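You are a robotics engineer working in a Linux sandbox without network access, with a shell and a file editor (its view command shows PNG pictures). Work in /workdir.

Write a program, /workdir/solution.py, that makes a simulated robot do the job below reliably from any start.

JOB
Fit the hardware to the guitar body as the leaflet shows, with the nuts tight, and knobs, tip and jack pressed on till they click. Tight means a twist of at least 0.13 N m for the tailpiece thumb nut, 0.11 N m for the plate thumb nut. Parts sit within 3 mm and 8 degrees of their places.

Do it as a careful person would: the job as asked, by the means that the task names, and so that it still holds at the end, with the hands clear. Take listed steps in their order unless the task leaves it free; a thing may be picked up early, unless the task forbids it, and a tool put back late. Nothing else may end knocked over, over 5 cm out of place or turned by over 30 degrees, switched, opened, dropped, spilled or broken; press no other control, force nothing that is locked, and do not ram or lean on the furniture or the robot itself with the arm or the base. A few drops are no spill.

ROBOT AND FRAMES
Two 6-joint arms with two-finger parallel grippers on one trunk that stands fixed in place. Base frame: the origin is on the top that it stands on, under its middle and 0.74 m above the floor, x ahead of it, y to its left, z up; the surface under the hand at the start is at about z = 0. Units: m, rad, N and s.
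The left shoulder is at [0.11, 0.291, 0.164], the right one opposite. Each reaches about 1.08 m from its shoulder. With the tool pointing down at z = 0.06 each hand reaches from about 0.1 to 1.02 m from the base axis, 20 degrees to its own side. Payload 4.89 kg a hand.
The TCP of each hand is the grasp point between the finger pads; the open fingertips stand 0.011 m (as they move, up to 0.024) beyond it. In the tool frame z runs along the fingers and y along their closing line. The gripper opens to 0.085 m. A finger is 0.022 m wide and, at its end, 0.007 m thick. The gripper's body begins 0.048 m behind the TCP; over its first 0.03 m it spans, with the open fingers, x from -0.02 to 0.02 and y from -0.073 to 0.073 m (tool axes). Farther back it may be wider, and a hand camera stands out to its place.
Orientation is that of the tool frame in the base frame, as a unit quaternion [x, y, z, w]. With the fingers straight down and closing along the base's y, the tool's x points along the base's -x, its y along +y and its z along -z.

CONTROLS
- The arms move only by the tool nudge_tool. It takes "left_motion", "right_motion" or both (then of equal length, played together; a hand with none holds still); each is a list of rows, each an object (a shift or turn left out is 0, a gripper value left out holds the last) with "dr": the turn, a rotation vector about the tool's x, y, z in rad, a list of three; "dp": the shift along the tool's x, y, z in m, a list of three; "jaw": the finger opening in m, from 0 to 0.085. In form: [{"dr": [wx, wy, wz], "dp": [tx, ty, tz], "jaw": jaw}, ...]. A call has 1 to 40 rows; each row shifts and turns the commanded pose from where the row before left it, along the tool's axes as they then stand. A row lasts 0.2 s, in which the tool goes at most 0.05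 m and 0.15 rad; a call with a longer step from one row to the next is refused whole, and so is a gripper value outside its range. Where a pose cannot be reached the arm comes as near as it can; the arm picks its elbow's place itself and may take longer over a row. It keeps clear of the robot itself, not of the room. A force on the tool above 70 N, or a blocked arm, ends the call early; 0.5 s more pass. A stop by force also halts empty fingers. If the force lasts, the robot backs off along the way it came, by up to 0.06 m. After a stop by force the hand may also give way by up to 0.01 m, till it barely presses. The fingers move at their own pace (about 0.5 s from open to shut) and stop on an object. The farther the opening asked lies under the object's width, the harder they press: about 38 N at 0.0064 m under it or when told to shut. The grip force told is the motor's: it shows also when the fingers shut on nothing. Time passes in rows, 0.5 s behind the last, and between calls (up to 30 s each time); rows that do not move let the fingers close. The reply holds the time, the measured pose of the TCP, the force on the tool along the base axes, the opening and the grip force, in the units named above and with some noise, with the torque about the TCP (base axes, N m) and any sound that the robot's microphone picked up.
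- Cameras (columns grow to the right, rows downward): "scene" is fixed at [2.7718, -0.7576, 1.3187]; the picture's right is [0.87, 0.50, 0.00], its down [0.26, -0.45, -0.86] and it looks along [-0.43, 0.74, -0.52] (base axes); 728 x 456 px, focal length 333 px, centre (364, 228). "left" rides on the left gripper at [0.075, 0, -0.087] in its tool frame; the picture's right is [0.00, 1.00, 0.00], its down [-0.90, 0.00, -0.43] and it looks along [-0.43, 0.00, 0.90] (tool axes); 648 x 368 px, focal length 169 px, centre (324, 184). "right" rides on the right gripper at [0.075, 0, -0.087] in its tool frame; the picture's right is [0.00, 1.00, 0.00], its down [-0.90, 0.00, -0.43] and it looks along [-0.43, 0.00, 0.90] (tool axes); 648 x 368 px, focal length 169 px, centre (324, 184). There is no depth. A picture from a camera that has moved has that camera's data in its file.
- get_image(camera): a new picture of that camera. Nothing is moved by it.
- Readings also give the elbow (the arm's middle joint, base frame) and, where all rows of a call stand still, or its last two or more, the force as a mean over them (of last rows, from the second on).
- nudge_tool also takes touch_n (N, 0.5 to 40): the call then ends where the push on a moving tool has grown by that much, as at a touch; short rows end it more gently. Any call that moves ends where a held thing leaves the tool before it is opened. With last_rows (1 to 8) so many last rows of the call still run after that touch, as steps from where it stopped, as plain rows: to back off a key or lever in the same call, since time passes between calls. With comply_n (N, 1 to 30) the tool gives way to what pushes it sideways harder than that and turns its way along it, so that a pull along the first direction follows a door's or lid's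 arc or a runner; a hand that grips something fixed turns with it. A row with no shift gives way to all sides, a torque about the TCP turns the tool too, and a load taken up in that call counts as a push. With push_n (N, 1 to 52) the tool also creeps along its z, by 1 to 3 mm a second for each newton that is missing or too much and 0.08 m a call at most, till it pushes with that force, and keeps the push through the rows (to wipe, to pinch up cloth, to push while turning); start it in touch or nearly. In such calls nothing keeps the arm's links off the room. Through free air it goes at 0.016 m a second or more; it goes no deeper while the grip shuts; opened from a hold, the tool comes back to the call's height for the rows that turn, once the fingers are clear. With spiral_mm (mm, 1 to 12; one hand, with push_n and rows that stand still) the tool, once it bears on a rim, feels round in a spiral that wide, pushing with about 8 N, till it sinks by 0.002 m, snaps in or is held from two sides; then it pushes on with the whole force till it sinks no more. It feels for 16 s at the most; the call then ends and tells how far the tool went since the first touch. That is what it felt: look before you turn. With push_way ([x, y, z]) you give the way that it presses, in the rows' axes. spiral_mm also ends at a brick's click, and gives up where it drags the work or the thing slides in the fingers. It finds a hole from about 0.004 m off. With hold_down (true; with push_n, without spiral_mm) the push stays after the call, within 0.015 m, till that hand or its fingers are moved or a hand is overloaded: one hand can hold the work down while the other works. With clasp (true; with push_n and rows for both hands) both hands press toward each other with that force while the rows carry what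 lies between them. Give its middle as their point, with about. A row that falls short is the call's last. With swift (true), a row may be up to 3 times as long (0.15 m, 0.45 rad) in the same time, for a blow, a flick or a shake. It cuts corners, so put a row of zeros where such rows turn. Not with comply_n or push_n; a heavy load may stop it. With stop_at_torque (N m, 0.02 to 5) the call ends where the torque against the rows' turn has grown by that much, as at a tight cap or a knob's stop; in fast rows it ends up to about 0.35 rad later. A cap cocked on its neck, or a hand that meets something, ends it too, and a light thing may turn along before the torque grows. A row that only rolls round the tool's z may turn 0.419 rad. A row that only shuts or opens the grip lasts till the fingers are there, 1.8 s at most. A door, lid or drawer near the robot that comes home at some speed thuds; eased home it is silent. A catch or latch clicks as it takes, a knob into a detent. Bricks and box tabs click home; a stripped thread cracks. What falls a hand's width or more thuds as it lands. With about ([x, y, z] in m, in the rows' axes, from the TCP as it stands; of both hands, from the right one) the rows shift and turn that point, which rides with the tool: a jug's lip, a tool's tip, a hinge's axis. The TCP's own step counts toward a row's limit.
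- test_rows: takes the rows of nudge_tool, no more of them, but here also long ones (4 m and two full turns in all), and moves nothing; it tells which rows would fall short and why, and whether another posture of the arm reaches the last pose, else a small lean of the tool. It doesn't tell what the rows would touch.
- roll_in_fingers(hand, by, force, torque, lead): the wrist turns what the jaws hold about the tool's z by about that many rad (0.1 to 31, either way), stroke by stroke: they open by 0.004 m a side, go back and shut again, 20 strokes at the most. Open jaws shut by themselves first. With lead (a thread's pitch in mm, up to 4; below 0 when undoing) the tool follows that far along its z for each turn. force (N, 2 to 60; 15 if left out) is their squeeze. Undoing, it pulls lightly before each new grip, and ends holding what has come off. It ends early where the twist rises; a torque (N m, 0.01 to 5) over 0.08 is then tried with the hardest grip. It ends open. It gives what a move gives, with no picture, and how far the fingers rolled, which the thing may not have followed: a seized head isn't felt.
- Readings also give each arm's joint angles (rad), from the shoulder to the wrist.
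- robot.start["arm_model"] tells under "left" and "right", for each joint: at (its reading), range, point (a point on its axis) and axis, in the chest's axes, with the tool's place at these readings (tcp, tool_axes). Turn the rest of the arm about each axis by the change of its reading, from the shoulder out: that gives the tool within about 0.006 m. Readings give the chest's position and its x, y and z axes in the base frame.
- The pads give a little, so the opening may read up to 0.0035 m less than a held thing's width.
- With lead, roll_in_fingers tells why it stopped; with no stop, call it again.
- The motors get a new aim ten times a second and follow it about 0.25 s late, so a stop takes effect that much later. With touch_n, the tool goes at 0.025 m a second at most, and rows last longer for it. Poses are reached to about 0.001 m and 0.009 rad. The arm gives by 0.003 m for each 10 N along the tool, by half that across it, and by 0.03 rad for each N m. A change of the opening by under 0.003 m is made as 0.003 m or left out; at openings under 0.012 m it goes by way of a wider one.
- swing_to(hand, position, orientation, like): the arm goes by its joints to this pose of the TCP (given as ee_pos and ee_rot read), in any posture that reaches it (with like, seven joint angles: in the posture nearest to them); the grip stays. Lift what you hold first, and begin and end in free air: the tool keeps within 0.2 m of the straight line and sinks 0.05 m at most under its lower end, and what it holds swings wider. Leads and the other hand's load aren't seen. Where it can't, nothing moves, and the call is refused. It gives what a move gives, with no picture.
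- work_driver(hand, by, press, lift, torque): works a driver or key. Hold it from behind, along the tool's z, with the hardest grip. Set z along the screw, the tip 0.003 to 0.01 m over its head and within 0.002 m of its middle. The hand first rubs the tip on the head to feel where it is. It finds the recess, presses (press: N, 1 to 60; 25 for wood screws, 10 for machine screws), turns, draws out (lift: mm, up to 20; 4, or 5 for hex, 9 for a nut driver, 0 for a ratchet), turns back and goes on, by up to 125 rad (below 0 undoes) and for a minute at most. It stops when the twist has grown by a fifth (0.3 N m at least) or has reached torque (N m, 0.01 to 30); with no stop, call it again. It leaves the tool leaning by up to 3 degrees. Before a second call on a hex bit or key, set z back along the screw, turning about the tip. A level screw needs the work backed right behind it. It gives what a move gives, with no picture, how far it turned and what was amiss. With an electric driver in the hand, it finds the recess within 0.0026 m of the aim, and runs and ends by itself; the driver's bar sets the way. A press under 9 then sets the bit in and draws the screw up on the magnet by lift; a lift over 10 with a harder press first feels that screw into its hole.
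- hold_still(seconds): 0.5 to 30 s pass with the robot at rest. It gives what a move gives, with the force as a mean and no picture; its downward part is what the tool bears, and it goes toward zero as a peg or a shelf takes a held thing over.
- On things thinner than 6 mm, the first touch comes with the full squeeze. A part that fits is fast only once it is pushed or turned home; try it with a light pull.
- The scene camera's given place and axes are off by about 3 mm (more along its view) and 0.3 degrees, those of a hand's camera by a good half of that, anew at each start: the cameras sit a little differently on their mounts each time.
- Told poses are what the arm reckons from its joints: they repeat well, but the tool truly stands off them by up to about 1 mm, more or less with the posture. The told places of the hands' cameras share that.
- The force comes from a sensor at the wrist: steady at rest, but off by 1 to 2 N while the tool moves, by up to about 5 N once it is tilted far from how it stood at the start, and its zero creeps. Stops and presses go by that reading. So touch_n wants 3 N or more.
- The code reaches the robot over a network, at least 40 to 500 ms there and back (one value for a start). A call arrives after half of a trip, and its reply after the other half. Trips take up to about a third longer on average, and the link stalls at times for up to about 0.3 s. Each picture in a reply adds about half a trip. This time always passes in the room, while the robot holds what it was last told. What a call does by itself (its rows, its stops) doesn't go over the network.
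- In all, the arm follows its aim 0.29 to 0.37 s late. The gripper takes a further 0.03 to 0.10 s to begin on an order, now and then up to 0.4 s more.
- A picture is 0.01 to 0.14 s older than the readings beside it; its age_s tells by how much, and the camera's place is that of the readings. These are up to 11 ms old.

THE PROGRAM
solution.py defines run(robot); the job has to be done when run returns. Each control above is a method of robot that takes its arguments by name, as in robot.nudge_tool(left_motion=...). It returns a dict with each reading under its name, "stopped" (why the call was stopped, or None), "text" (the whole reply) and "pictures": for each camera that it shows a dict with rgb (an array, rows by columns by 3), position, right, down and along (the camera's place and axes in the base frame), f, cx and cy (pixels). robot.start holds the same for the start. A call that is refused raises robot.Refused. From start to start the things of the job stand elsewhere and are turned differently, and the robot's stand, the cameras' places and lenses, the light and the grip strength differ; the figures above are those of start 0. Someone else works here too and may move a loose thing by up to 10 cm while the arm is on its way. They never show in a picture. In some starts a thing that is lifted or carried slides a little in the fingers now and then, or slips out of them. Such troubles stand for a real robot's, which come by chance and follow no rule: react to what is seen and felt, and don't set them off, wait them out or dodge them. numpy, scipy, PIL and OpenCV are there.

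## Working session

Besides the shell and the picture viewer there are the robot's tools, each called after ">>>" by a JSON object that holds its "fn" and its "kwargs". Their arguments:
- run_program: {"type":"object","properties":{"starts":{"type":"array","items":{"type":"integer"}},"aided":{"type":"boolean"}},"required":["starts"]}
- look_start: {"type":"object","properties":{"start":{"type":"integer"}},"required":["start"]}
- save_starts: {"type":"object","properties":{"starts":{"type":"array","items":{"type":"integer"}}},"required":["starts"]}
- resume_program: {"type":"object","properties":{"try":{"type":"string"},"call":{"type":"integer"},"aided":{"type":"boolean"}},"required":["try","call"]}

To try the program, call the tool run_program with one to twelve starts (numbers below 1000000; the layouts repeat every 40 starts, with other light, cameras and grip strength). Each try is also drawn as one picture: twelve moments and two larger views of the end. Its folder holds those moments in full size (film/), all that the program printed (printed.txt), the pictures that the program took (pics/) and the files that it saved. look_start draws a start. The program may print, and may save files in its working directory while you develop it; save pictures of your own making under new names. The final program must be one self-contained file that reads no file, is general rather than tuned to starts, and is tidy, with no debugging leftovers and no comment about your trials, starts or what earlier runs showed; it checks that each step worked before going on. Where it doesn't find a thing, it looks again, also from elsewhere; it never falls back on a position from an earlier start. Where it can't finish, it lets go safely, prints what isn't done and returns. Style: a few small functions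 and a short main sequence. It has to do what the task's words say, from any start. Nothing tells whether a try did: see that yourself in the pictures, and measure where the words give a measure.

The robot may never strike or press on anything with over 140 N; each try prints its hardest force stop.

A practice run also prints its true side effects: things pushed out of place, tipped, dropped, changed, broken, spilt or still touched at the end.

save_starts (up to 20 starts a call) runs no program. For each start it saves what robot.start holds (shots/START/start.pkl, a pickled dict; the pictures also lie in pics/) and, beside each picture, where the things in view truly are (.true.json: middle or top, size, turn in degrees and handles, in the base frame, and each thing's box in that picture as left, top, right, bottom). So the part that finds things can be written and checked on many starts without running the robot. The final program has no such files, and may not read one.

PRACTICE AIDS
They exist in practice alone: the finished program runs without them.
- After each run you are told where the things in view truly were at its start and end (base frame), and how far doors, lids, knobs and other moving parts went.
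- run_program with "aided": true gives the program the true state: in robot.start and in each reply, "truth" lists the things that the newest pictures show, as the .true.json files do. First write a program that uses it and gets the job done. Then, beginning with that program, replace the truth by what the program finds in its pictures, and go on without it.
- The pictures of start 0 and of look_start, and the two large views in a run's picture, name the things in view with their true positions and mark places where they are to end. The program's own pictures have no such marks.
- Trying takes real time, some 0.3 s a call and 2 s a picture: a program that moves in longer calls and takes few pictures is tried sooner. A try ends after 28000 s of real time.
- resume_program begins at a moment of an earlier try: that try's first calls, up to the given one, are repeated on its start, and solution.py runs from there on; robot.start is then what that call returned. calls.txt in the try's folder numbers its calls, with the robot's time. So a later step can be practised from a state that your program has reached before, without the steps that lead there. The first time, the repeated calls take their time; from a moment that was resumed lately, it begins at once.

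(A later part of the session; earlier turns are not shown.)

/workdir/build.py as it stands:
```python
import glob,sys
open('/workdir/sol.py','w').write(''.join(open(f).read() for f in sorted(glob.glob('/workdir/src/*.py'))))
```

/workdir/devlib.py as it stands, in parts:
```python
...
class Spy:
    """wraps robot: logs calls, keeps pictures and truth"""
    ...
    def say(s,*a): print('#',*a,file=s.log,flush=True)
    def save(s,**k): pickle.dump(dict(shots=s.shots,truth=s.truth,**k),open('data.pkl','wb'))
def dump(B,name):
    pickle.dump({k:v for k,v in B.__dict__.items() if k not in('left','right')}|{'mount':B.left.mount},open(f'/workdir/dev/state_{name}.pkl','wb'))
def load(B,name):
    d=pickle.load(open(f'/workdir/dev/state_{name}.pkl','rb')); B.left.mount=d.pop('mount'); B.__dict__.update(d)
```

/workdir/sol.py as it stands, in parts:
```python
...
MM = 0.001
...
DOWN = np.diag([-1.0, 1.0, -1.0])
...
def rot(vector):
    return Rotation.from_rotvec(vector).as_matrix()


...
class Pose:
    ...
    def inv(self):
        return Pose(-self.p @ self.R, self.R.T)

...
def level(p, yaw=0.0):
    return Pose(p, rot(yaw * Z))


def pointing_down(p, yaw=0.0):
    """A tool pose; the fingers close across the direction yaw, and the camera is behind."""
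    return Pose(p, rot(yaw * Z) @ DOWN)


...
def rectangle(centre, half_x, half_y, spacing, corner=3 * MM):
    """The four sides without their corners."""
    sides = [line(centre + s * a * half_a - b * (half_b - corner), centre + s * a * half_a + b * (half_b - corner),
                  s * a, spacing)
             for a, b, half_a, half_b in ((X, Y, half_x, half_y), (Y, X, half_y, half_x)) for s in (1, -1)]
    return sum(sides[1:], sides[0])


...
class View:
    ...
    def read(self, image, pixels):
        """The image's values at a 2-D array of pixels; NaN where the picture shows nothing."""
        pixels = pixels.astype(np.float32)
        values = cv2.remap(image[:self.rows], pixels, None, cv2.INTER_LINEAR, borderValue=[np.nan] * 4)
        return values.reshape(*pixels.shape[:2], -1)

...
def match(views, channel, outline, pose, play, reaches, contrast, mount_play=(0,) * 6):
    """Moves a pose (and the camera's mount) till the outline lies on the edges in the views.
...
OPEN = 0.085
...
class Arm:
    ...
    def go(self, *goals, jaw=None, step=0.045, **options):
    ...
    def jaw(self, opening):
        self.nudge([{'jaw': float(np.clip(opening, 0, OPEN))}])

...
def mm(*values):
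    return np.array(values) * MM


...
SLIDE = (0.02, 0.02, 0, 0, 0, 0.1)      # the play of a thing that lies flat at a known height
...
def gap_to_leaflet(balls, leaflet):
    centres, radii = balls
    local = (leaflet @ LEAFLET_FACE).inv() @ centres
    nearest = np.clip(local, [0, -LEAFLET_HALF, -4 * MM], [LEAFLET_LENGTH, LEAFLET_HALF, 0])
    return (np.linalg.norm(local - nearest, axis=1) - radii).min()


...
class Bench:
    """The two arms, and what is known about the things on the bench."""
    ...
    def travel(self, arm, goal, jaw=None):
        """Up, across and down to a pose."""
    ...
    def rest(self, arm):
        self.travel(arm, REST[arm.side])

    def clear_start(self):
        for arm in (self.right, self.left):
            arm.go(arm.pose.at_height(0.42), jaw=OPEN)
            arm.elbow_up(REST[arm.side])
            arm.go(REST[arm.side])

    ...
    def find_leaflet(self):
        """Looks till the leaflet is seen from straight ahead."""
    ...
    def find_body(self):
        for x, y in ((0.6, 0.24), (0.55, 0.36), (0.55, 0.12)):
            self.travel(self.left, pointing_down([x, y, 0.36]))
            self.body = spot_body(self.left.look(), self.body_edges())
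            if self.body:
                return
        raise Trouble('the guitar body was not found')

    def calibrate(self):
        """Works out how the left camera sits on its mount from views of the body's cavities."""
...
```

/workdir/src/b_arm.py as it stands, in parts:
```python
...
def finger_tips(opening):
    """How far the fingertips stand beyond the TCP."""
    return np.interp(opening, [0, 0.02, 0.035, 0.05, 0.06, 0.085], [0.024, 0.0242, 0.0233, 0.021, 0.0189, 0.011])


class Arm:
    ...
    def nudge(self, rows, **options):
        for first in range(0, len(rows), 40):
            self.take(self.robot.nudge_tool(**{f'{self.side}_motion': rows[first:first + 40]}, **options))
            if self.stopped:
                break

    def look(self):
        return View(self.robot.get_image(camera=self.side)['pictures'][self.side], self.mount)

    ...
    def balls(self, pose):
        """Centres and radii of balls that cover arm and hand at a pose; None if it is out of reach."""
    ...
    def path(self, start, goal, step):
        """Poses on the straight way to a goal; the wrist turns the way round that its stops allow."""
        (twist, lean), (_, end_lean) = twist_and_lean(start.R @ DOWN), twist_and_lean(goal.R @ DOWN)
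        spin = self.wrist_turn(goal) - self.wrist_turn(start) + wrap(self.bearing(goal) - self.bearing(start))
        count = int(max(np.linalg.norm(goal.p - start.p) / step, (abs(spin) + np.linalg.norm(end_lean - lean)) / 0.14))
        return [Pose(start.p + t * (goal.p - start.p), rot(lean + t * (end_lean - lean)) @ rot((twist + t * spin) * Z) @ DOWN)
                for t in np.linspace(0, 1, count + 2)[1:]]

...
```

View /workdir/dev/leaflet.png

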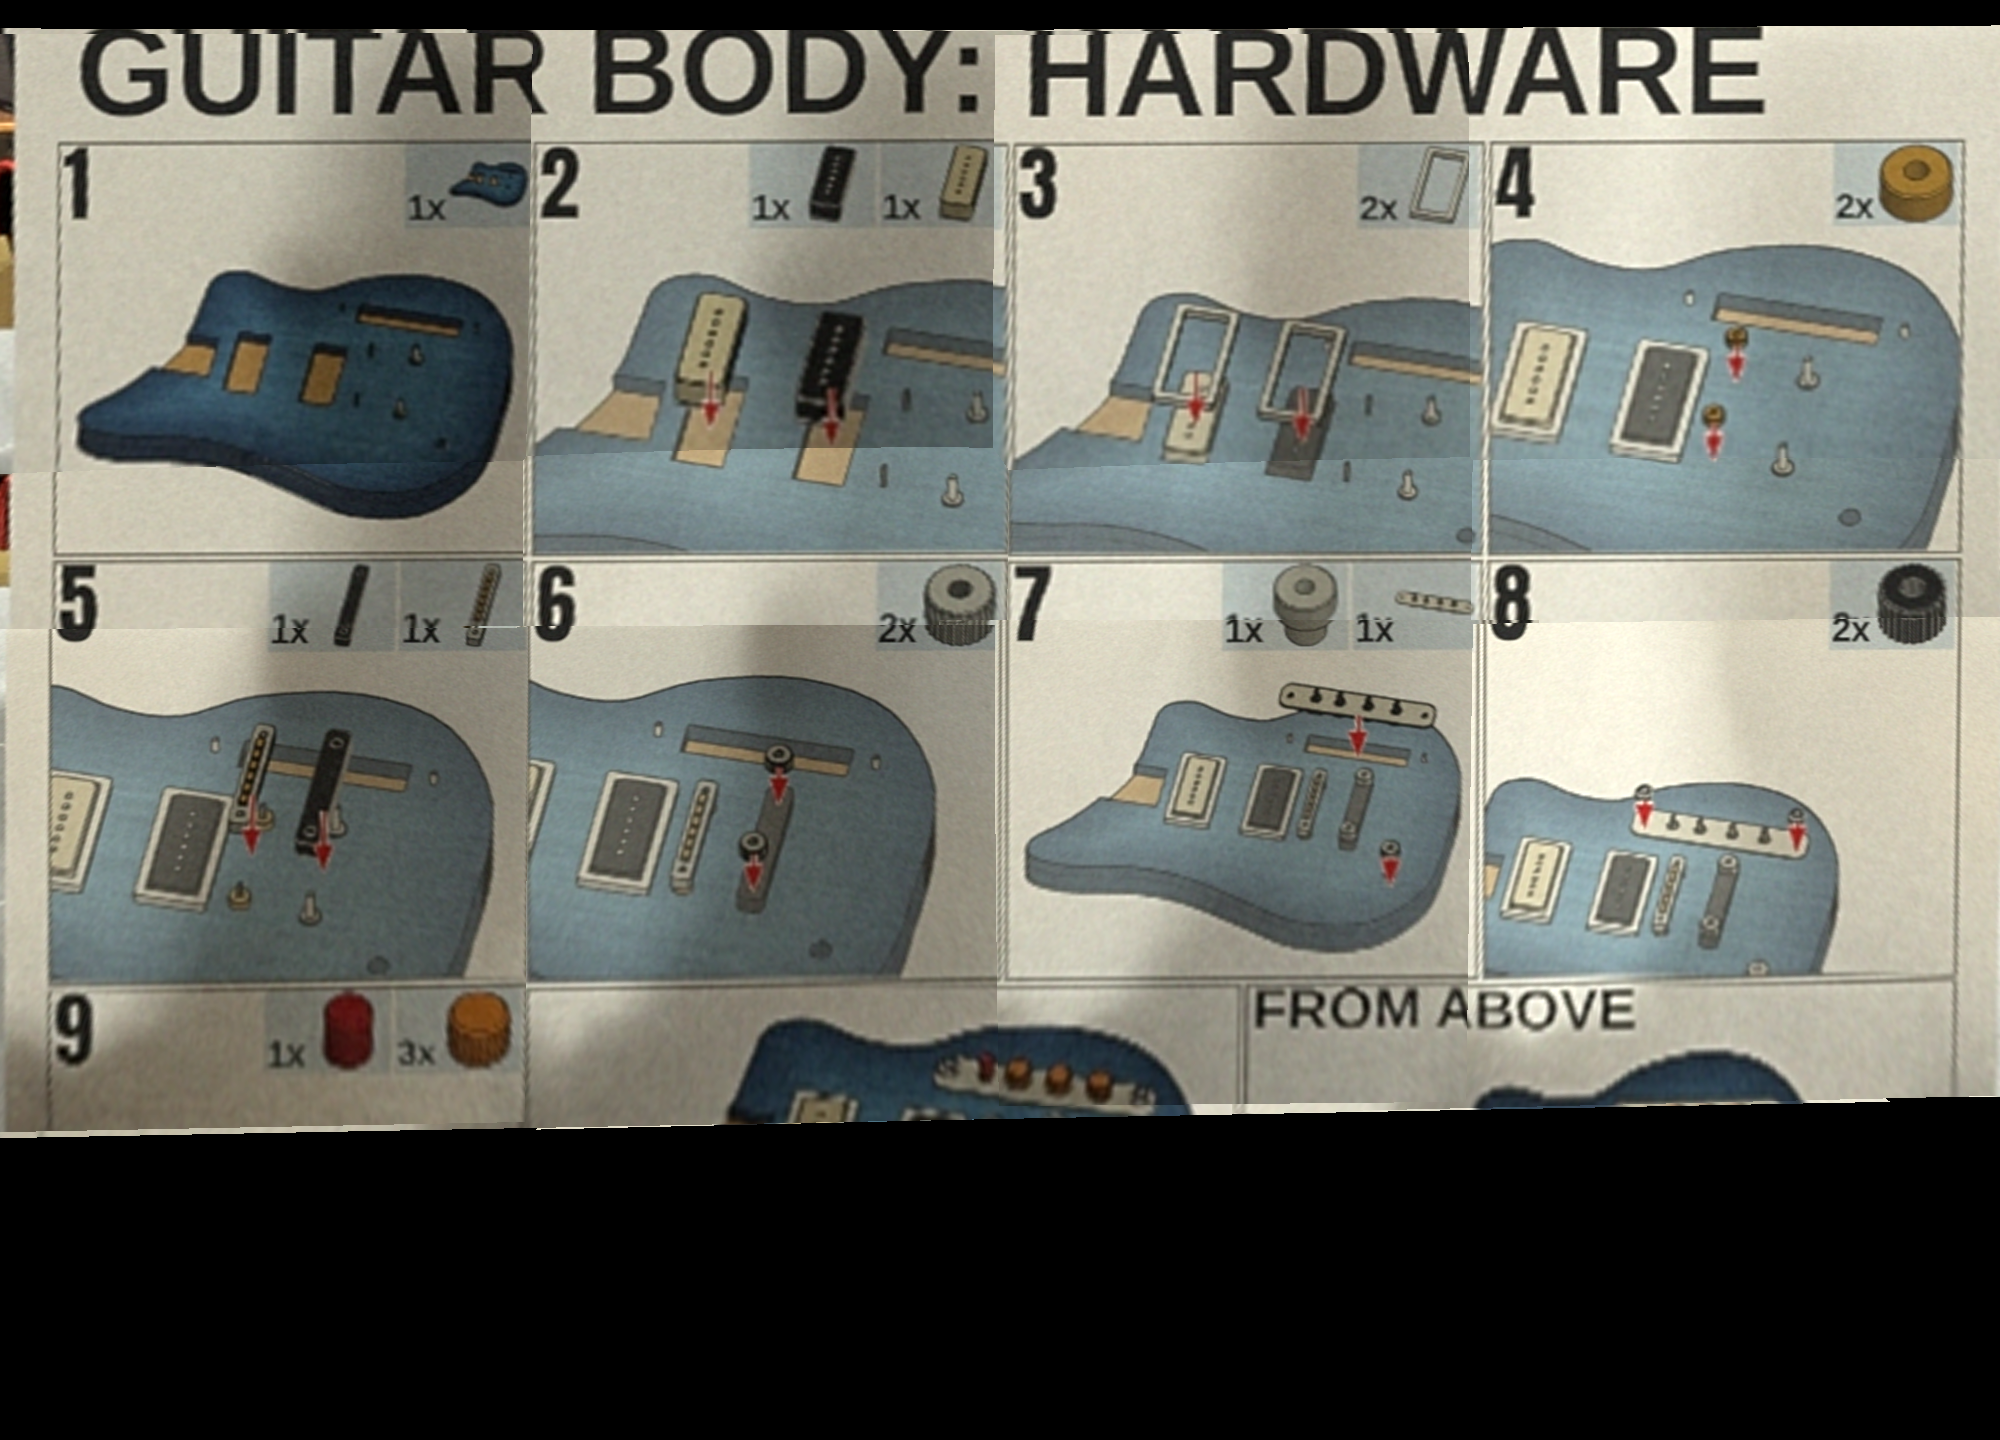

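View /workdir/start0/pics/000_scene.png

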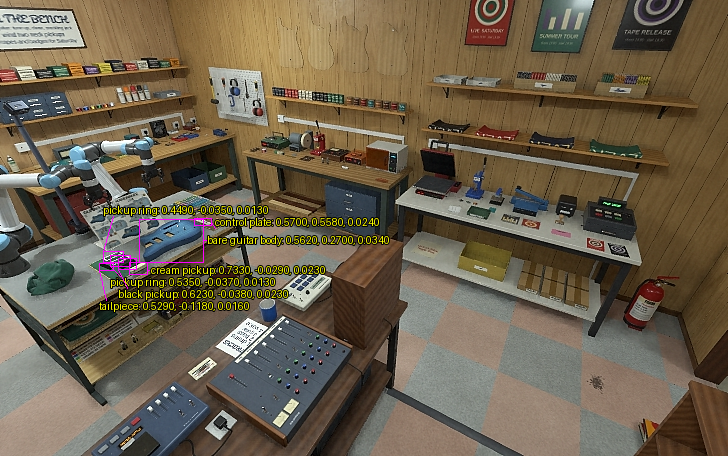

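```bash
cd /workdir; cat runs/016_start160/log.txt | head -24; ls runs/016_start160; python3 - <<'E'
import pickle,numpy as np
d=pickle.load(open('runs/016_start160/data.pkl','rb'))
for k,v in d['truth'].items():
    for t in v: print(k,{a:b for a,b in t.items() if a not in('name','box')})
E
```

```text
1 t1 nudge r [388.  11. 420.] 0.0 [-0.1  0. ] f [-1.1  0.1 -0.8] tq [-0.02 -0.14  0.  ] w85.2 g0   
2 t5 nudge r [ 450.2 -699.8  399.3] -28.4 [ 0.2 -0.3] f [-0.5 -0.2 -1.1] tq [ 0.01 -0.06  0.03] w85.2 g0   
3 t7 nudge l [390.8 402.7 420. ] 0.0 [ 0.  -0.1] f [ 0.4 -0.4 -0.6] tq [0.05 0.06 0.  ] w85.2 g0   
4 t9 nudge l [419.7 620.8 399.9] 0.0 [-0.1  0. ] f [ 0.   0.  -0.1] tq [ 0.02 -0.02 -0.01] w85.2 g0   ['the left upper arm leant on something, up to 9 N']
5 t12 nudge l [419.6 219.6 399.3] 0.0 [ 0.3 17.1] f [ 0.4  0.1 -0.2] tq [0.01 0.07 0.01] w85.2 g0   
6 picture 0 left 
7 t16 nudge l [600.5 240.5 359.4] -0.2 [-0.3  0.3] f [ 0.   0.2 -0.2] tq [-0.04 -0.02  0.  ] w85.2 g0   
8 picture 1 left 
9 t19 nudge l [556.4 325.8 143.4] -0.2 [-0.  -0.2] f [0.8 0.  0.3] tq [0.01 0.12 0.02] w85.2 g0   
10 picture 2 left 
11 t23 nudge l [536.2 325.9 102.5] -89.8 [0. 0.] f [ 0.5 -0.1  0.2] tq [0.04 0.07 0.02] w85.2 g0   
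12 picture 3 left 
13 t28 nudge l [527.1 326.  143.7] 44.7 [ 0.1 -0.1] f [ 0.9 -0.2 -0.8] tq [ 0.04  0.13 -0.01] w85.2 g0   
14 picture 4 left 
15 t30 nudge l [536.1 296.7 103.9] 90.0 [0.1 0.1] f [0.8 0.  0.3] tq [0.02 0.1  0.01] w85.2 g0   
16 picture 5 left 
17 t33 nudge l [506.5 325.9 103.8] 139.6 [-0.2 -0.2] f [-0.2 -0.1  0.1] tq [ 0.02 -0.01  0.01] w85.2 g0   
18 picture 6 left 
19 t39 nudge l [546.4 325.7  93. ] -0.2 [0.  0.2] f [ 0.1 -0.3  0.4] tq [0.05 0.01 0.02] w85.2 g0   
20 picture 7 left 
# calib True [0.5625 0.2963 0.0435] [0.2145 0.2165 0.    ] -0.11344640137963144
21 t41 nudge l [663.  316.2  60.3] -0.2 [0.  0.2] f [-0.1 -0.5 -0.2] tq [ 0.08 -0.02  0.01] w85.2 g0   
22 t44 nudge l [662.9 316.3  54.5] -0.2 [0.  0.1] f [ 0.3 -0.2  0.7] tq [0.07 0.04 0.01] w85.2 g1 {'touch_n': 3} stopped in row 9 (left hand): the force on the tool changed by as much as was asked; the commanded pose now lies on the row's line, as far along as the tool got ["stopped in row 9 (left hand): the force on the tool changed by as much as was asked; the commanded pose now lies on the row's line, as far along as the tool got"]
# touch 20 -100 0.085 tcp-top 11.0 f 0.7
calls.txt
data.pkl
film
film.png
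log.txt
pics
printed.txt
solution.py
bare guitar body {'centre': [0.562, 0.27, 0.034], 'size': [0.454, 0.332, 0.069], 'yaw': 90.0, 'tilt': 0, 'foot_top_z': [0.0, 0.069]}
cream pickup {'centre': [0.733, -0.029, 0.023], 'size': [0.035, 0.086, 0.028], 'yaw': 180.0, 'tilt': 0, 'foot_top_z': [0.009, 0.037]}
pickup ring {'centre': [0.535, -0.037, 0.013], 'size': [0.05, 0.101, 0.008], 'yaw': 179.0, 'tilt': 0, 'foot_top_z': [0.009, 0.017]}
pickup ring {'centre': [0.449, -0.035, 0.013], 'size': [0.05, 0.101, 0.008], 'yaw': 179.0, 'tilt': 0, 'foot_top_z': [0.009, 0.017]}
black pickup {'centre': [0.623, -0.038, 0.023], 'size': [0.035, 0.086, 0.028], 'yaw': 179.0, 'tilt': 0, 'foot_top_z': [0.009, 0.037]}
guitar bridge {'centre': [0.718, -0.131, 0.016], 'size': [0.014, 0.092, 0.014], 'yaw': -102.0, 'tilt': 0, 'foot_top_z': [0.009, 0.023]}
tailpiece {'centre': [0.529, -0.118, 0.016], 'size': [0.018, 0.106, 0.013], 'yaw': -84.0, 'tilt': 0, 'foot_top_z': [0.009, 0.022]}
control plate {'centre': [0.57, 0.558, 0.024], 'size': [0.174, 0.034, 0.03], 'yaw': -180.0, 'tilt': 0, 'foot_top_z': [0.009, 0.039]}
tailpiece thumb nut {'centre': [0.704, 0.591, 0.015], 'size': [0.019, 0.019, 0.011], 'yaw': 14.0, 'tilt': 0, 'foot_top_z': [0.009, 0.02]}
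tailpiece thumb nut {'centre': [0.725, 0.633, 0.015], 'size': [0.019, 0.019, 0.011], 'yaw': 3.0, 'tilt': 0, 'foot_top_z': [0.009, 0.02]}
barrel jack {'centre': [0.444, 0.713, 0.02], 'size': [0.021, 0.021, 0.021], 'yaw': 175.0, 'tilt': 0, 'foot_top_z': [0.009, 0.03]}
plate thumb nut {'centre': [0.597, 0.622, 0.014], 'size': [0.016, 0.016, 0.01], 'yaw': 90.0, 'tilt': 0, 'foot_top_z': [0.009, 0.019]}
plate thumb nut {'centre': [0.563, 0.696, 0.014], 'size': [0.016, 0.016, 0.01], 'yaw': -145.0, 'tilt': 0, 'foot_top_z': [0.009, 0.019]}
guitar knob {'centre': [0.641, 0.64, 0.018], 'size': [0.02, 0.02, 0.017], 'yaw': 74.0, 'tilt': 0, 'foot_top_z': [0.009, 0.026]}
guitar knob {'centre': [0.496, 0.634, 0.018], 'size': [0.02, 0.02, 0.017], 'yaw': -9.0, 'tilt': 0, 'foot_top_z': [0.009, 0.026]}
guitar knob {'centre': [0.558, 0.607, 0.018], 'size': [0.02, 0.02, 0.017], 'yaw': 62.0, 'tilt': 0, 'foot_top_z': [0.009, 0.026]}
bridge collar {'centre': [0.689, 0.65, 0.013], 'size': [0.015, 0.015, 0.008], 'yaw': -84.0, 'tilt': 0, 'foot_top_z': [0.009, 0.017]}
bridge collar {'centre': [0.723, 0.697, 0.013], 'size': [0.015, 0.015, 0.008], 'yaw': -172.0, 'tilt': 0, 'foot_top_z': [0.009, 0.017]}
```

```bash
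cd /workdir; cat > dev/fake.py <<'E'
import sys,pickle; sys.path.insert(0,'/workdir')
from devlib import *
class Fake:
    Refused=Exception
    def __init__(s,n=0): s.start=pickle.load(open(f'/workdir/shots/{n}/start.pkl','rb'))
E
python3 - <<'E'
import sys; sys.path.insert(0,'/workdir/dev')
from fake import *
B=Bench(Fake(0)); load(B,'a'); L=B.left
print(L.base, B.leaflet.p,B.leaflet.yaw)
for p in ([0.39,0.40,0.42],[0.40,0.5,0.41],[0.42,0.62,0.4],[0.42,0.22,0.4],[0.45,0.45,0.4],[0.5,0.45,0.4],[0.3,0.7,0.4],[0.6,0.24,0.36],[0.55,0.5,0.14],[0.55,0.45,0.14]):
    print(p, round(gap_to_leaflet(L.balls(pointing_down(p)),B.leaflet),4))
E
grep -n "leaflet" dev/summ.txt | head -3; grep -l "leant" runs/*/log.txt; grep -h "leant" runs/*/log.txt | cut -c1-200 | head -20
```

```text
[0.06  0.42  0.164] [0.2145 0.2165 0.    ] -0.11344640137963144
[0.39, 0.4, 0.42] 0.0868
[0.4, 0.5, 0.41] 0.0535
[0.42, 0.62, 0.4] 0.0226
[0.42, 0.22, 0.4] 0.1452
[0.45, 0.45, 0.4] 0.0708
[0.5, 0.45, 0.4] 0.0689
[0.3, 0.7, 0.4] -0.0032
[0.6, 0.24, 0.36] 0.0994
[0.55, 0.5, 0.14] 0.0403
[0.55, 0.45, 0.14] 0.0524
252:    guitar leaflet [0.287, 0.314, 0.133] [0.42, 0.193, 0.265] 88.0 0 
384:    guitar leaflet [0.267, 0.319, 0.133] [0.42, 0.193, 0.265] 91.0 0 
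471:    guitar leaflet [0.289, 0.248, 0.133] [0.42, 0.193, 0.265] 101.0 0 
runs/015_start33/log.txt
runs/015_start40/log.txt
runs/016_start160/log.txt
4 t9 nudge l [420.3 619.8 399.7] -0.1 [-0.1  0.1] f [ 0.4 -0.4  0. ] tq [ 0.07  0.05 -0.01] w85.2 g0   ['the left upper arm leant on something, up to 7 N']
4 t11 swing l [420.2 620.9 400.1] -0.1 [0. 0.] f [ 0.  -0.2  0.4] tq [ 0.   -0.02 -0.01] w85.3 g0   ['the left upper arm leant on something, up to 8 N']
4 t9 nudge l [419.7 620.8 399.9] 0.0 [-0.1  0. ] f [ 0.   0.  -0.1] tq [ 0.02 -0.02 -0.01] w85.2 g0   ['the left upper arm leant on something, up to 9 N']
```

```bash
cd /workdir; grep -h -A12 "leaflet" shots/0/pics/*.true.json | head -30; for r in 015_start33 015_start40 015_start41 015_start23 015_start31; do echo $r; head -12 runs/$r/log.txt | cut -c1-170; python3 - <<E
import pickle
d=pickle.load(open('runs/$r/data.pkl','rb')); print([(t['centre'],t['yaw']) for t in d['truth'].get('guitar leaflet',[])])
E
done; ls runs/016_start160/film
```

```text
015_start33
1 t2 nudge r [474.1  21.2 419.7] 0.1 [0. 0.] f [-0.1 -0.2 -0.9] tq [ 0.02  0.   -0.01] w85.2 g0   
2 t6 nudge r [ 449.3 -700.8  400. ] -28.7 [ 0.1 -0. ] f [-0.4 -0.2 -0.1] tq [ 0.01 -0.04  0.  ] w85.2 g0   
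3 t7 nudge l [272.2 388.7 419.9] 0.0 [ 0.1 -0.1] f [-0.4 -0.5 -0.6] tq [ 0.07 -0.04 -0.01] w85.2 g0   
4 t9 nudge l [420.3 619.8 399.7] -0.1 [-0.1  0.1] f [ 0.4 -0.4  0. ] tq [ 0.07  0.05 -0.01] w85.2 g0   ['the left upper arm leant on something, up to 7 N']
5 t12 nudge l [419.9 199.9 399.6] 0.1 [ 0.2 17.2] f [-0.8  0.9  0.8] tq [-0.14 -0.1   0.05] w85.2 g0   
6 picture 0 left leaflet
7 t16 nudge l [600.1 239.6 359.9] 0.2 [-0.3  0.5] f [0.  0.5 0. ] tq [-0.09 -0.01  0.  ] w85.2 g0   
8 picture 1 left body
9 t19 nudge l [558.8 227.5 143.6] 2.2 [ 0.2 -0.3] f [ 0.6 -0.5  0.3] tq [0.08 0.09 0.  ] w85.2 g0   
10 picture 2 left calib
11 t22 nudge l [537.5 225.5 103.7] -87.2 [-0.2 -0. ] f [0.2 0.1 0.3] tq [-0.03  0.05  0.  ] w85.2 g0   
12 picture 3 left calib
[([0.282, 0.237, 0.133], 90.0), ([0.276, 0.014, 0.133], 90.0)]
015_start40
1 t1 nudge r [561.    5.4 420.1] 0.0 [ 0.  -0.1] f [-0.8 -0.3 -1.5] tq [ 0.04 -0.12  0.  ] w85.3 g0   
2 t6 nudge r [ 449.4 -700.1  400.1] -28.4 [0.3 0.3] f [ 0.4  0.6 -0.6] tq [-0.09  0.06 -0.01] w85.3 g0   
3 t6 nudge l [ 85.5 639.2 420. ] 0.0 [0. 0.] f [ 0.6 -0.3 -0.5] tq [ 0.05  0.06 -0.01] w85.3 g0   
4 t11 swing l [420.2 620.9 400.1] -0.1 [0. 0.] f [ 0.  -0.2  0.4] tq [ 0.   -0.02 -0.01] w85.3 g0   ['the left upper arm leant on something, up to 8 N']
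5 t12 nudge l [419.5 619.4 400. ] -0.1 [ 0.1 -0.1] f [0.1 0.8 0.5] tq [-0.11  0.    0.  ] w85.3 g0   
6 t15 nudge l [421.7 199.8 400.1] 0.1 [ 0.2 17.2] f [-0.5 -0.1 -0.7] tq [-0.01 -0.07 -0.01] w85.3 g0   
7 picture 0 left leaflet
8 t20 nudge l [600.5 240.8 360.3] 0.2 [-0.5  0.5] f [-0.3 -0.1  0.4] tq [-0.01 -0.08  0.  ] w85.3 g0   
9 picture 1 left body
10 t22 nudge l [555.5 323.8 143.4] 0.2 [ 0.  -0.2] f [-0.7  0.2  0.3] tq [-0.05 -0.12 -0.01] w85.3 g0   
11 picture 2 left calib
12 t26 nudge l [534.1 322.6 102.9] -90.4 [-0.  -0.3] f [-0.2 -0.7  0.4] tq [ 0.09 -0.04  0.01] w85.3 g0   
[([0.272, 0.21, 0.133], 83.0), ([0.269, 0.01, 0.133], 84.0)]
015_start41
1 t2 nudge r [ 652.9 -282.   420. ] 0.0 [ 0.  -0.1] f [ 0.2  0.2 -0.8] tq [-0.05  0.02 -0.01] w85.1 g0   
2 t5 nudge r [ 450.9 -699.9  400.2] -28.4 [-0.1  0.3] f [ 0.   0.6 -0.6] tq [-0.08  0.02  0.  ] w85.1 g0   
3 t6 nudge l [347.  439.6 419.8] 0.0 [0. 0.] f [-0.9  0.  -0.5] tq [ 0.04 -0.11 -0.01] w85.1 g0   
4 t8 nudge l [420.2 620.7 399.9] 0.0 [-0.2  0. ] f [-0.7  0.4  0. ] tq [-0.03 -0.1  -0.01] w85.1 g0   
5 t11 nudge l [420.3 199.1 398.4] 0.1 [ 0.3 17.1] f [-1.3  0.1 -1.1] tq [ 0.02 -0.1  -0.01] w85.1 g0   
6 picture 0 left leaflet
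7 t16 nudge l [599.9 240.3 359.4] 0.0 [-0.2  0.3] f [-0.3 -0.1 -0.1] tq [ 0.03 -0.05  0.  ] w85.1 g0   
8 picture 1 left body
9 t19 nudge l [591.9 234.8 144.2] 0.5 [-0.1 -0.2] f [ 0.   0.1 -0.4] tq [0.01 0.   0.02] w85.1 g0   
10 picture 2 left calib
11 t23 nudge l [571.2 234.8 103.7] -88.9 [ 0.  -0.2] f [-0.2  0.7  0.2] tq [-0.07 -0.02  0.01] w85.1 g0   
12 picture 3 left calib
[([0.315, 0.152, 0.133], 91.0), ([0.309, 0.017, 0.133], 91.0)]
015_start23
1 t2 nudge r [473.7  23.6 419.6] 0.1 [ 0.  -0.1] f [0.  0.  0.3] tq [ 0.   -0.01 -0.01] w85.2 g0   
2 t6 nudge r [ 449.  -700.3  399.4] -28.7 [0.2 0.2] f [0.2 0.  0. ] tq [-0.01  0.02  0.  ] w85.2 g0   
3 t7 nudge l [390.3 402.4 420. ] -0.2 [ 0.2 -0.5] f [ 0.1  0.3 -0.4] tq [-0.04  0.04 -0.01] w85.2 g0   
4 t9 nudge l [419.7 620.4 399.7] 0.2 [-0.2 -0. ] f [-0.3 -0.3 -0.3] tq [ 0.04 -0.05  0.  ] w85.2 g0   
5 t12 nudge l [417.9 200.3 398.7] -0.3 [ 0.5 17.2] f [-0.3  0.1 -0.6] tq [0.   0.   0.02] w85.2 g0   
6 picture 0 left leaflet
7 t17 nudge l [600.7 240.3 360.2] 0.0 [-0.5  0.5] f [ 0.1  0.  -0.6] tq [-0.01 -0.01  0.02] w85.2 g0   
8 picture 1 left body
9 t20 nudge l [571.7 332.2 142.8] 0.5 [-0.2 -0.2] f [ 0.4 -0.3 -0.2] tq [0.05 0.06 0.01] w85.2 g0   
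10 picture 2 left calib
11 t24 nudge l [551.2 331.9 104.3] -89.8 [ 0.4 -0.2] f [ 0.  -0.1  0.4] tq [0.   0.01 0.01] w85.2 g0   
12 picture 3 left calib
[([0.278, 0.324, 0.133], 80.0), ([0.269, 0.321, 0.133], 80.0)]
015_start31
1 t2 nudge r [ 652.8 -281.6  420. ] 0.0 [ 0.  -0.1] f [ 0.1  0.  -0.5] tq [-0.01  0.02 -0.01] w85.3 g0   
2 t4 nudge r [ 450.4 -701.   400.6] -28.4 [0. 0.] f [ 0.7 -0.4  0.2] tq [0.05 0.11 0.01] w85.3 g0   
3 t6 nudge l [438.  491.1 420. ] 0.0 [ 0.1 -0.1] f [-0.3 -0.5 -1.1] tq [ 0.09 -0.04  0.01] w85.3 g0   
4 t7 nudge l [420.4 621.  399.5] 0.0 [-0.2 -0.1] f [-0.3 -0.2 -0.5] tq [ 0.06 -0.06  0.  ] w85.3 g0   
5 t10 nudge l [419.8 199.4 399.7] 0.2 [ 0.7 17.2] f [-0.7 -0.8 -1. ] tq [ 0.14 -0.03 -0.01] w85.3 g0   
6 picture 0 left leaflet
7 t14 nudge l [600.7 239.4 358.6] 0.0 [-0.8  0.7] f [-0.5 -0.4 -0.4] tq [ 0.05 -0.07  0.01] w85.3 g0   
8 picture 1 left body
9 t16 nudge l [610.8 222.1 143.7] -0.3 [ 0.2 -0.6] f [ 0.2 -0.4 -0.2] tq [0.06 0.03 0.02] w85.3 g0   
10 picture 2 left calib
11 t20 nudge l [589.9 222.  103.8] -90.2 [-0.2  0.1] f [0.1 0.3 0. ] tq [-0.02  0.02  0.01] w85.3 g0   
12 picture 3 left calib
[([0.293, 0.174, 0.133], 94.0), ([0.286, 0.011, 0.133], 96.0), ([0.286, 0.035, 0.133], 95.0), ([0.288, 0.163, 0.133], 95.0), ([0.289, 0.145, 0.133], 95.0)]
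00_0s.png
01_5s.png
02_19s.png
03_28s.png
04_39s.png
05_44s.png
06_55s.png
07_62s.png
08_74s.png
09_80s.png
10_95s.png
11_98s.png
```

```bash
cd /workdir; python3 - <<'E'
import pickle,cv2,numpy as np
from PIL import Image
print(Image.open('runs/016_start160/film/01_5s.png').size, Image.open('runs/016_start160/film.png').size)
d=pickle.load(open('runs/015_start33/data.pkl','rb'))
print([(i,s['name'],s['hand']) for i,s in enumerate(d['shots'])])
E
```

```text
(640, 400) (1280, 1000)
[(0, 'leaflet', 'left'), (1, 'body', 'left'), (2, 'calib', 'left'), (3, 'calib', 'left'), (4, 'calib', 'left'), (5, 'calib', 'left'), (6, 'calib', 'left'), (7, 'calib', 'left'), (8, 'gsurvey', 'right'), (9, 'gsurvey', 'right'), (10, 'gsurvey', 'right'), (11, 'gsurvey', 'right'), (12, 'gsurvey', 'right'), (13, 'gsurvey', 'right'), (14, 'close cream pickup', 'right'), (15, 'close black pickup', 'right'), (16, 'close pickup ring', 'right'), (17, 'close pickup ring', 'right'), (18, 'close tailpiece', 'right'), (19, 'close guitar bridge', 'right'), (20, 'leaflet', 'left'), (21, 'leaflet', 'left'), (22, 'bsurvey', 'left'), (23, 'bsurvey', 'left'), (24, 'bsurvey', 'left'), (25, 'bsurvey', 'left'), (26, 'bsurvey', 'left'), (27, 'bsurvey', 'left'), (28, 'bsurvey', 'left'), (29, 'bsurvey', 'left'), (30, 'bsurvey', 'left'), (31, 'bsurvey', 'left'), (32, 'bsurvey', 'left'), (33, 'bsurvey', 'left'), (34, 'bsurvey', 'left'), (35, 'bsurvey', 'left'), (36, 'bsurvey', 'left'), (37, 'close control plate', 'left'), (38, 'hover control plate', 'left'), (39, 'close bridge collar', 'left'), (40, 'hover bridge collar', 'left'), (41, 'close bridge collar', 'left'), (42, 'hover bridge collar', 'left'), (43, 'close tailpiece thumb nut', 'left'), (44, 'hover tailpiece thumb nut', 'left'), (45, 'close tailpiece thumb nut',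 'left'), (46, 'hover tailpiece thumb nut', 'left'), (47, 'close barrel jack', 'left'), (48, 'hover barrel jack', 'left'), (49, 'close plate thumb nut', 'left'), (50, 'hover plate thumb nut', 'left'), (51, 'close plate thumb nut', 'left'), (52, 'hover plate thumb nut', 'left'), (53, 'close guitar knob', 'left'), (54, 'hover guitar knob', 'left'), (55, 'close guitar knob', 'left'), (56, 'hover guitar knob', 'left'), (57, 'close guitar knob', 'left'), (58, 'hover guitar knob', 'left'), (59, 'close switch tip', 'left'), (60, 'hover switch tip', 'left'), (61, 'leaflet', 'left'), (62, 'leaflet', 'left')]
```

View /workdir/runs/016_start160/film/01_5s.png

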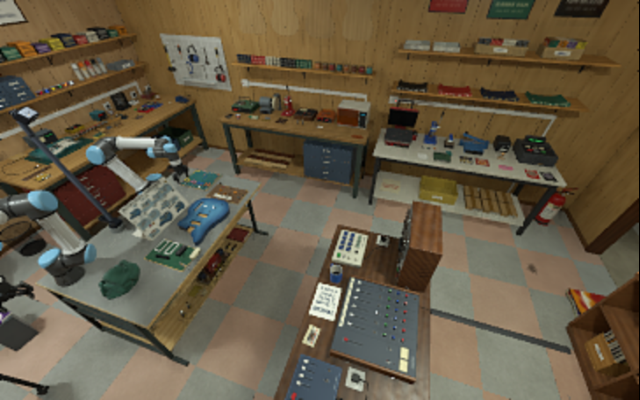

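```bash
cd /workdir; python3 - <<'E'
import re
s=open('devlib.py').read()
s=s.replace("""    t=re.sub(r'stopped in row (\\d+) \\(\\w+ hand\\): the force on the tool changed by as much as was asked.*',r'TOUCH r\\1',t)""","""    t=re.sub(r'stopped in row (\\d+) \\(\\w+ hand\\): the force on the tool changed by as much as was asked.*',r'TOUCH r\\1',t)""")
print('TOUCH' in s)
E
cat > solution.py <<'E'
import sys; sys.path.insert(0,'/workdir')
from devlib import *
import traceback
LONG={'cream pickup':(86,35,28,19,(-86,0,-15.6)),'black pickup':(86,35,28,19,(0,0,-15.6)),'pickup ring':(101,50,8,1.5,None),
      'guitar bridge':(92,14,14,5,(46,0,8)),'tailpiece':(106,18,13,4,(95,0,2))}
def run(robot):
    S=Spy(robot); B=Bench(S); L,R=B.left,B.right
    def truth(name,k=0): return S.truth[name][k]
    def grasp(arm,p,yaw,w,tip):
        g=pointing_down(np.array(p)+(tip*MM+finger_tips(w*MM))*Z,yaw)
        B.travel(arm,g+0.035*Z,jaw=min(w*MM+0.016,OPEN)); arm.go(g+0.008*Z,step=0.02); arm.go(g,step=0.003,touch_n=5); arm.jaw(0)
    def setdown(arm,p,yaw,w,tip,**k):
        g=pointing_down(np.array(p)+(tip*MM+finger_tips(w*MM))*Z,yaw)
        B.travel(arm,g+0.035*Z); arm.go(g+k.get('above',0.005)*Z,step=0.02); arm.go(g+(-0.003*Z),step=0.0015,touch_n=4)
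        S.say('left over',((arm.pose.p-g.p)*1e3).round(2)); return g
    def release(arm,w): arm.jaw(w*MM+0.012); arm.go(arm.pose+0.04*Z)
    def long_part(name,k,seat=None):
        l,w,h,tip,s=LONG[name]; seat=seat or s; t=truth(name,k); S.say('=====',name)
        yaw=np.radians(t['yaw']+90); yaw=(yaw+np.pi/2)%np.pi-np.pi/2
        if abs(yaw)>1.2: yaw=yaw%np.pi
        grasp(R,[*t['centre'][:2],t['foot_top_z'][0]],yaw,w,tip)
        stage=B.body@Pose(mm(-75,88,0))
        setdown(R,stage.p,stage.yaw,w,tip); release(R,w); B.travel(R,pointing_down([0.5,-0.2,0.2],0.5))
        S.tag='stage '+name
        B.travel(L,pointing_down(stage.p+[0,0,0.06],stage.yaw-np.pi/2)@Pose([-0.075,0,0]),jaw=OPEN); v=L.look()
        pose,share,_=match([v],blueness,-rectangle(h*MM*Z,l*MM/2,w*MM/2,3*MM),stage,SLIDE,(6,4,2,2),10)
        S.say('stage fit',((B.body.inv()@pose.p)*1e3).round(2),round(np.degrees(pose.yaw-B.body.yaw),2),round(share,2))
        grasp(L,pose.p,pose.yaw,w,tip); off=pose.inv()@L.pose.p; S.say('grip offset',(off*1e3).round(2))
        target=B.body@level(mm(*seat),-np.pi/2)
        above={'p':0.021,'k':0.017,'b':0.017,'t':0.028}['p' if 'pickup' in name and 'ring' not in name else 'k' if 'ring' in name else 'b' if 'bridge' in name else 't']
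        g=setdown(L,target@[off[0],0,0],target.yaw,w,tip,above=above)
        if L.pose.p[2]-g.p[2]>0.002:
            L.nudge([{}]*5,push_n=10,spiral_mm=4); S.say('after spiral',((L.pose.p-g.p)*1e3).round(2))
        release(L,w); S.tag='fitted '+name
        B.travel(L,pointing_down(target.p.copy()*[1,1,0]+[0,0,0.12],0)@Pose([-0.075,0,0]),jaw=OPEN); L.look()
    try:
        B.clear_start()
        R.go(pointing_down([0.3,-0.3,0.3],1.57)); R.go(Pose([0.25,-0.15,0.25],rot(1.2*X)@rot(np.pi/2*Z)@DOWN)); S.tag='side'; R.look(); R.go(pointing_down([0.3,-0.3,0.3],1.57)); B.rest(R)
        B.find_leaflet(); B.find_body(); S.say('calib',B.calibrate(),B.body.p,B.leaflet.p,B.leaflet.yaw); dump(B,'a')
        B.travel(R,pointing_down([0.55,-0.1,0.25])); R.look()
        long_part('cream pickup',0); long_part('black pickup',0); long_part('pickup ring',0,(0,0,0))
        S.truth['pickup ring']=[t for t in S.truth['pickup ring'] if t['centre'][1]<0.1 and abs(t['centre'][0]-first)>0.02] if False else S.truth['pickup ring']
        long_part('pickup ring',1,(-86,0,0))
    except Trouble as e: print('TROUBLE',e)
    except Exception as e: print(traceback.format_exc()[-600:])
    finally: S.save()
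E
python3 build.py
```

```text
True
```

>>> {"fn": "run_program", "kwargs": {"starts": [160], "aided": true}}

```text
start 160: the program ran to its end; ended at 304 s after 126 calls; force stops 0; side effects: none; picture: runs/017_start160/film.png
truly, at the start (base frame, m): bare guitar body middle [0.562, 0.27, 0.034], turned 90.0 degrees; cream pickup middle [0.733, -0.029, 0.023], turned 180.0 degrees; pickup ring middle [0.535, -0.037, 0.013], turned 179.0 degrees; black pickup middle [0.623, -0.038, 0.023], turned 179.0 degrees; pickup ring middle [0.449, -0.035, 0.013], turned 179.0 degrees; guitar bridge middle [0.718, -0.131, 0.016], turned -102.0 degrees; tailpiece middle [0.529, -0.118, 0.016], turned -84.0 degrees; control plate middle [0.57, 0.558, 0.024], turned -180.0 degrees; tailpiece thumb nut middle [0.704, 0.591, 0.015], turned 14.0 degrees; tailpiece thumb nut middle [0.725, 0.633, 0.015], turned 3.0 degrees; barrel jack middle [0.444, 0.713, 0.02], turned 175.0 degrees; plate thumb nut middle [0.597, 0.622, 0.014], turned 90.0 degrees; plate thumb nut middle [0.563, 0.696, 0.014], turned -145.0 degrees; guitar knob middle [0.558, 0.607, 0.018], turned 62.0 degrees; guitar knob middle [0.641, 0.64, 0.018], turned 74.0 degrees; guitar knob middle [0.496, 0.634, 0.018], turned -9.0 degrees
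truly, at the end (base frame, m): bare guitar body middle [0.563, 0.269, 0.034], turned 90.0 degrees; cream pickup middle [0.564, 0.207, 0.042], turned 90.0 degrees; pickup ring middle [0.562, 0.296, 0.048], turned 90.0 degrees; black pickup middle [0.548, 0.067, 0.014], turned -41.0 degrees; pickup ring middle [0.449, -0.035, 0.013], turned 179.0 degrees; guitar bridge middle [0.718, -0.13, 0.016], turned -102.0 degrees; tailpiece middle [0.529, -0.118, 0.016], turned -84.0 degrees; control plate middle [0.57, 0.558, 0.024], turned -180.0 degrees; bridge collar middle [0.689, 0.65, 0.013], turned -84.0 degrees; bridge collar middle [0.723, 0.697, 0.013], turned -172.0 degrees; tailpiece thumb nut middle [0.704, 0.591, 0.015], turned 14.0 degrees; tailpiece thumb nut middle [0.725, 0.633, 0.015], turned 3.0 degrees; barrel jack middle [0.444, 0.713, 0.02], turned 175.0 degrees; plate thumb nut middle [0.597, 0.622, 0.014], turned 90.0 degrees; plate thumb nut middle [0.563, 0.696, 0.014], turned -145.0 degrees; guitar knob middle [0.558, 0.607, 0.018], turned 62.0 degrees
```

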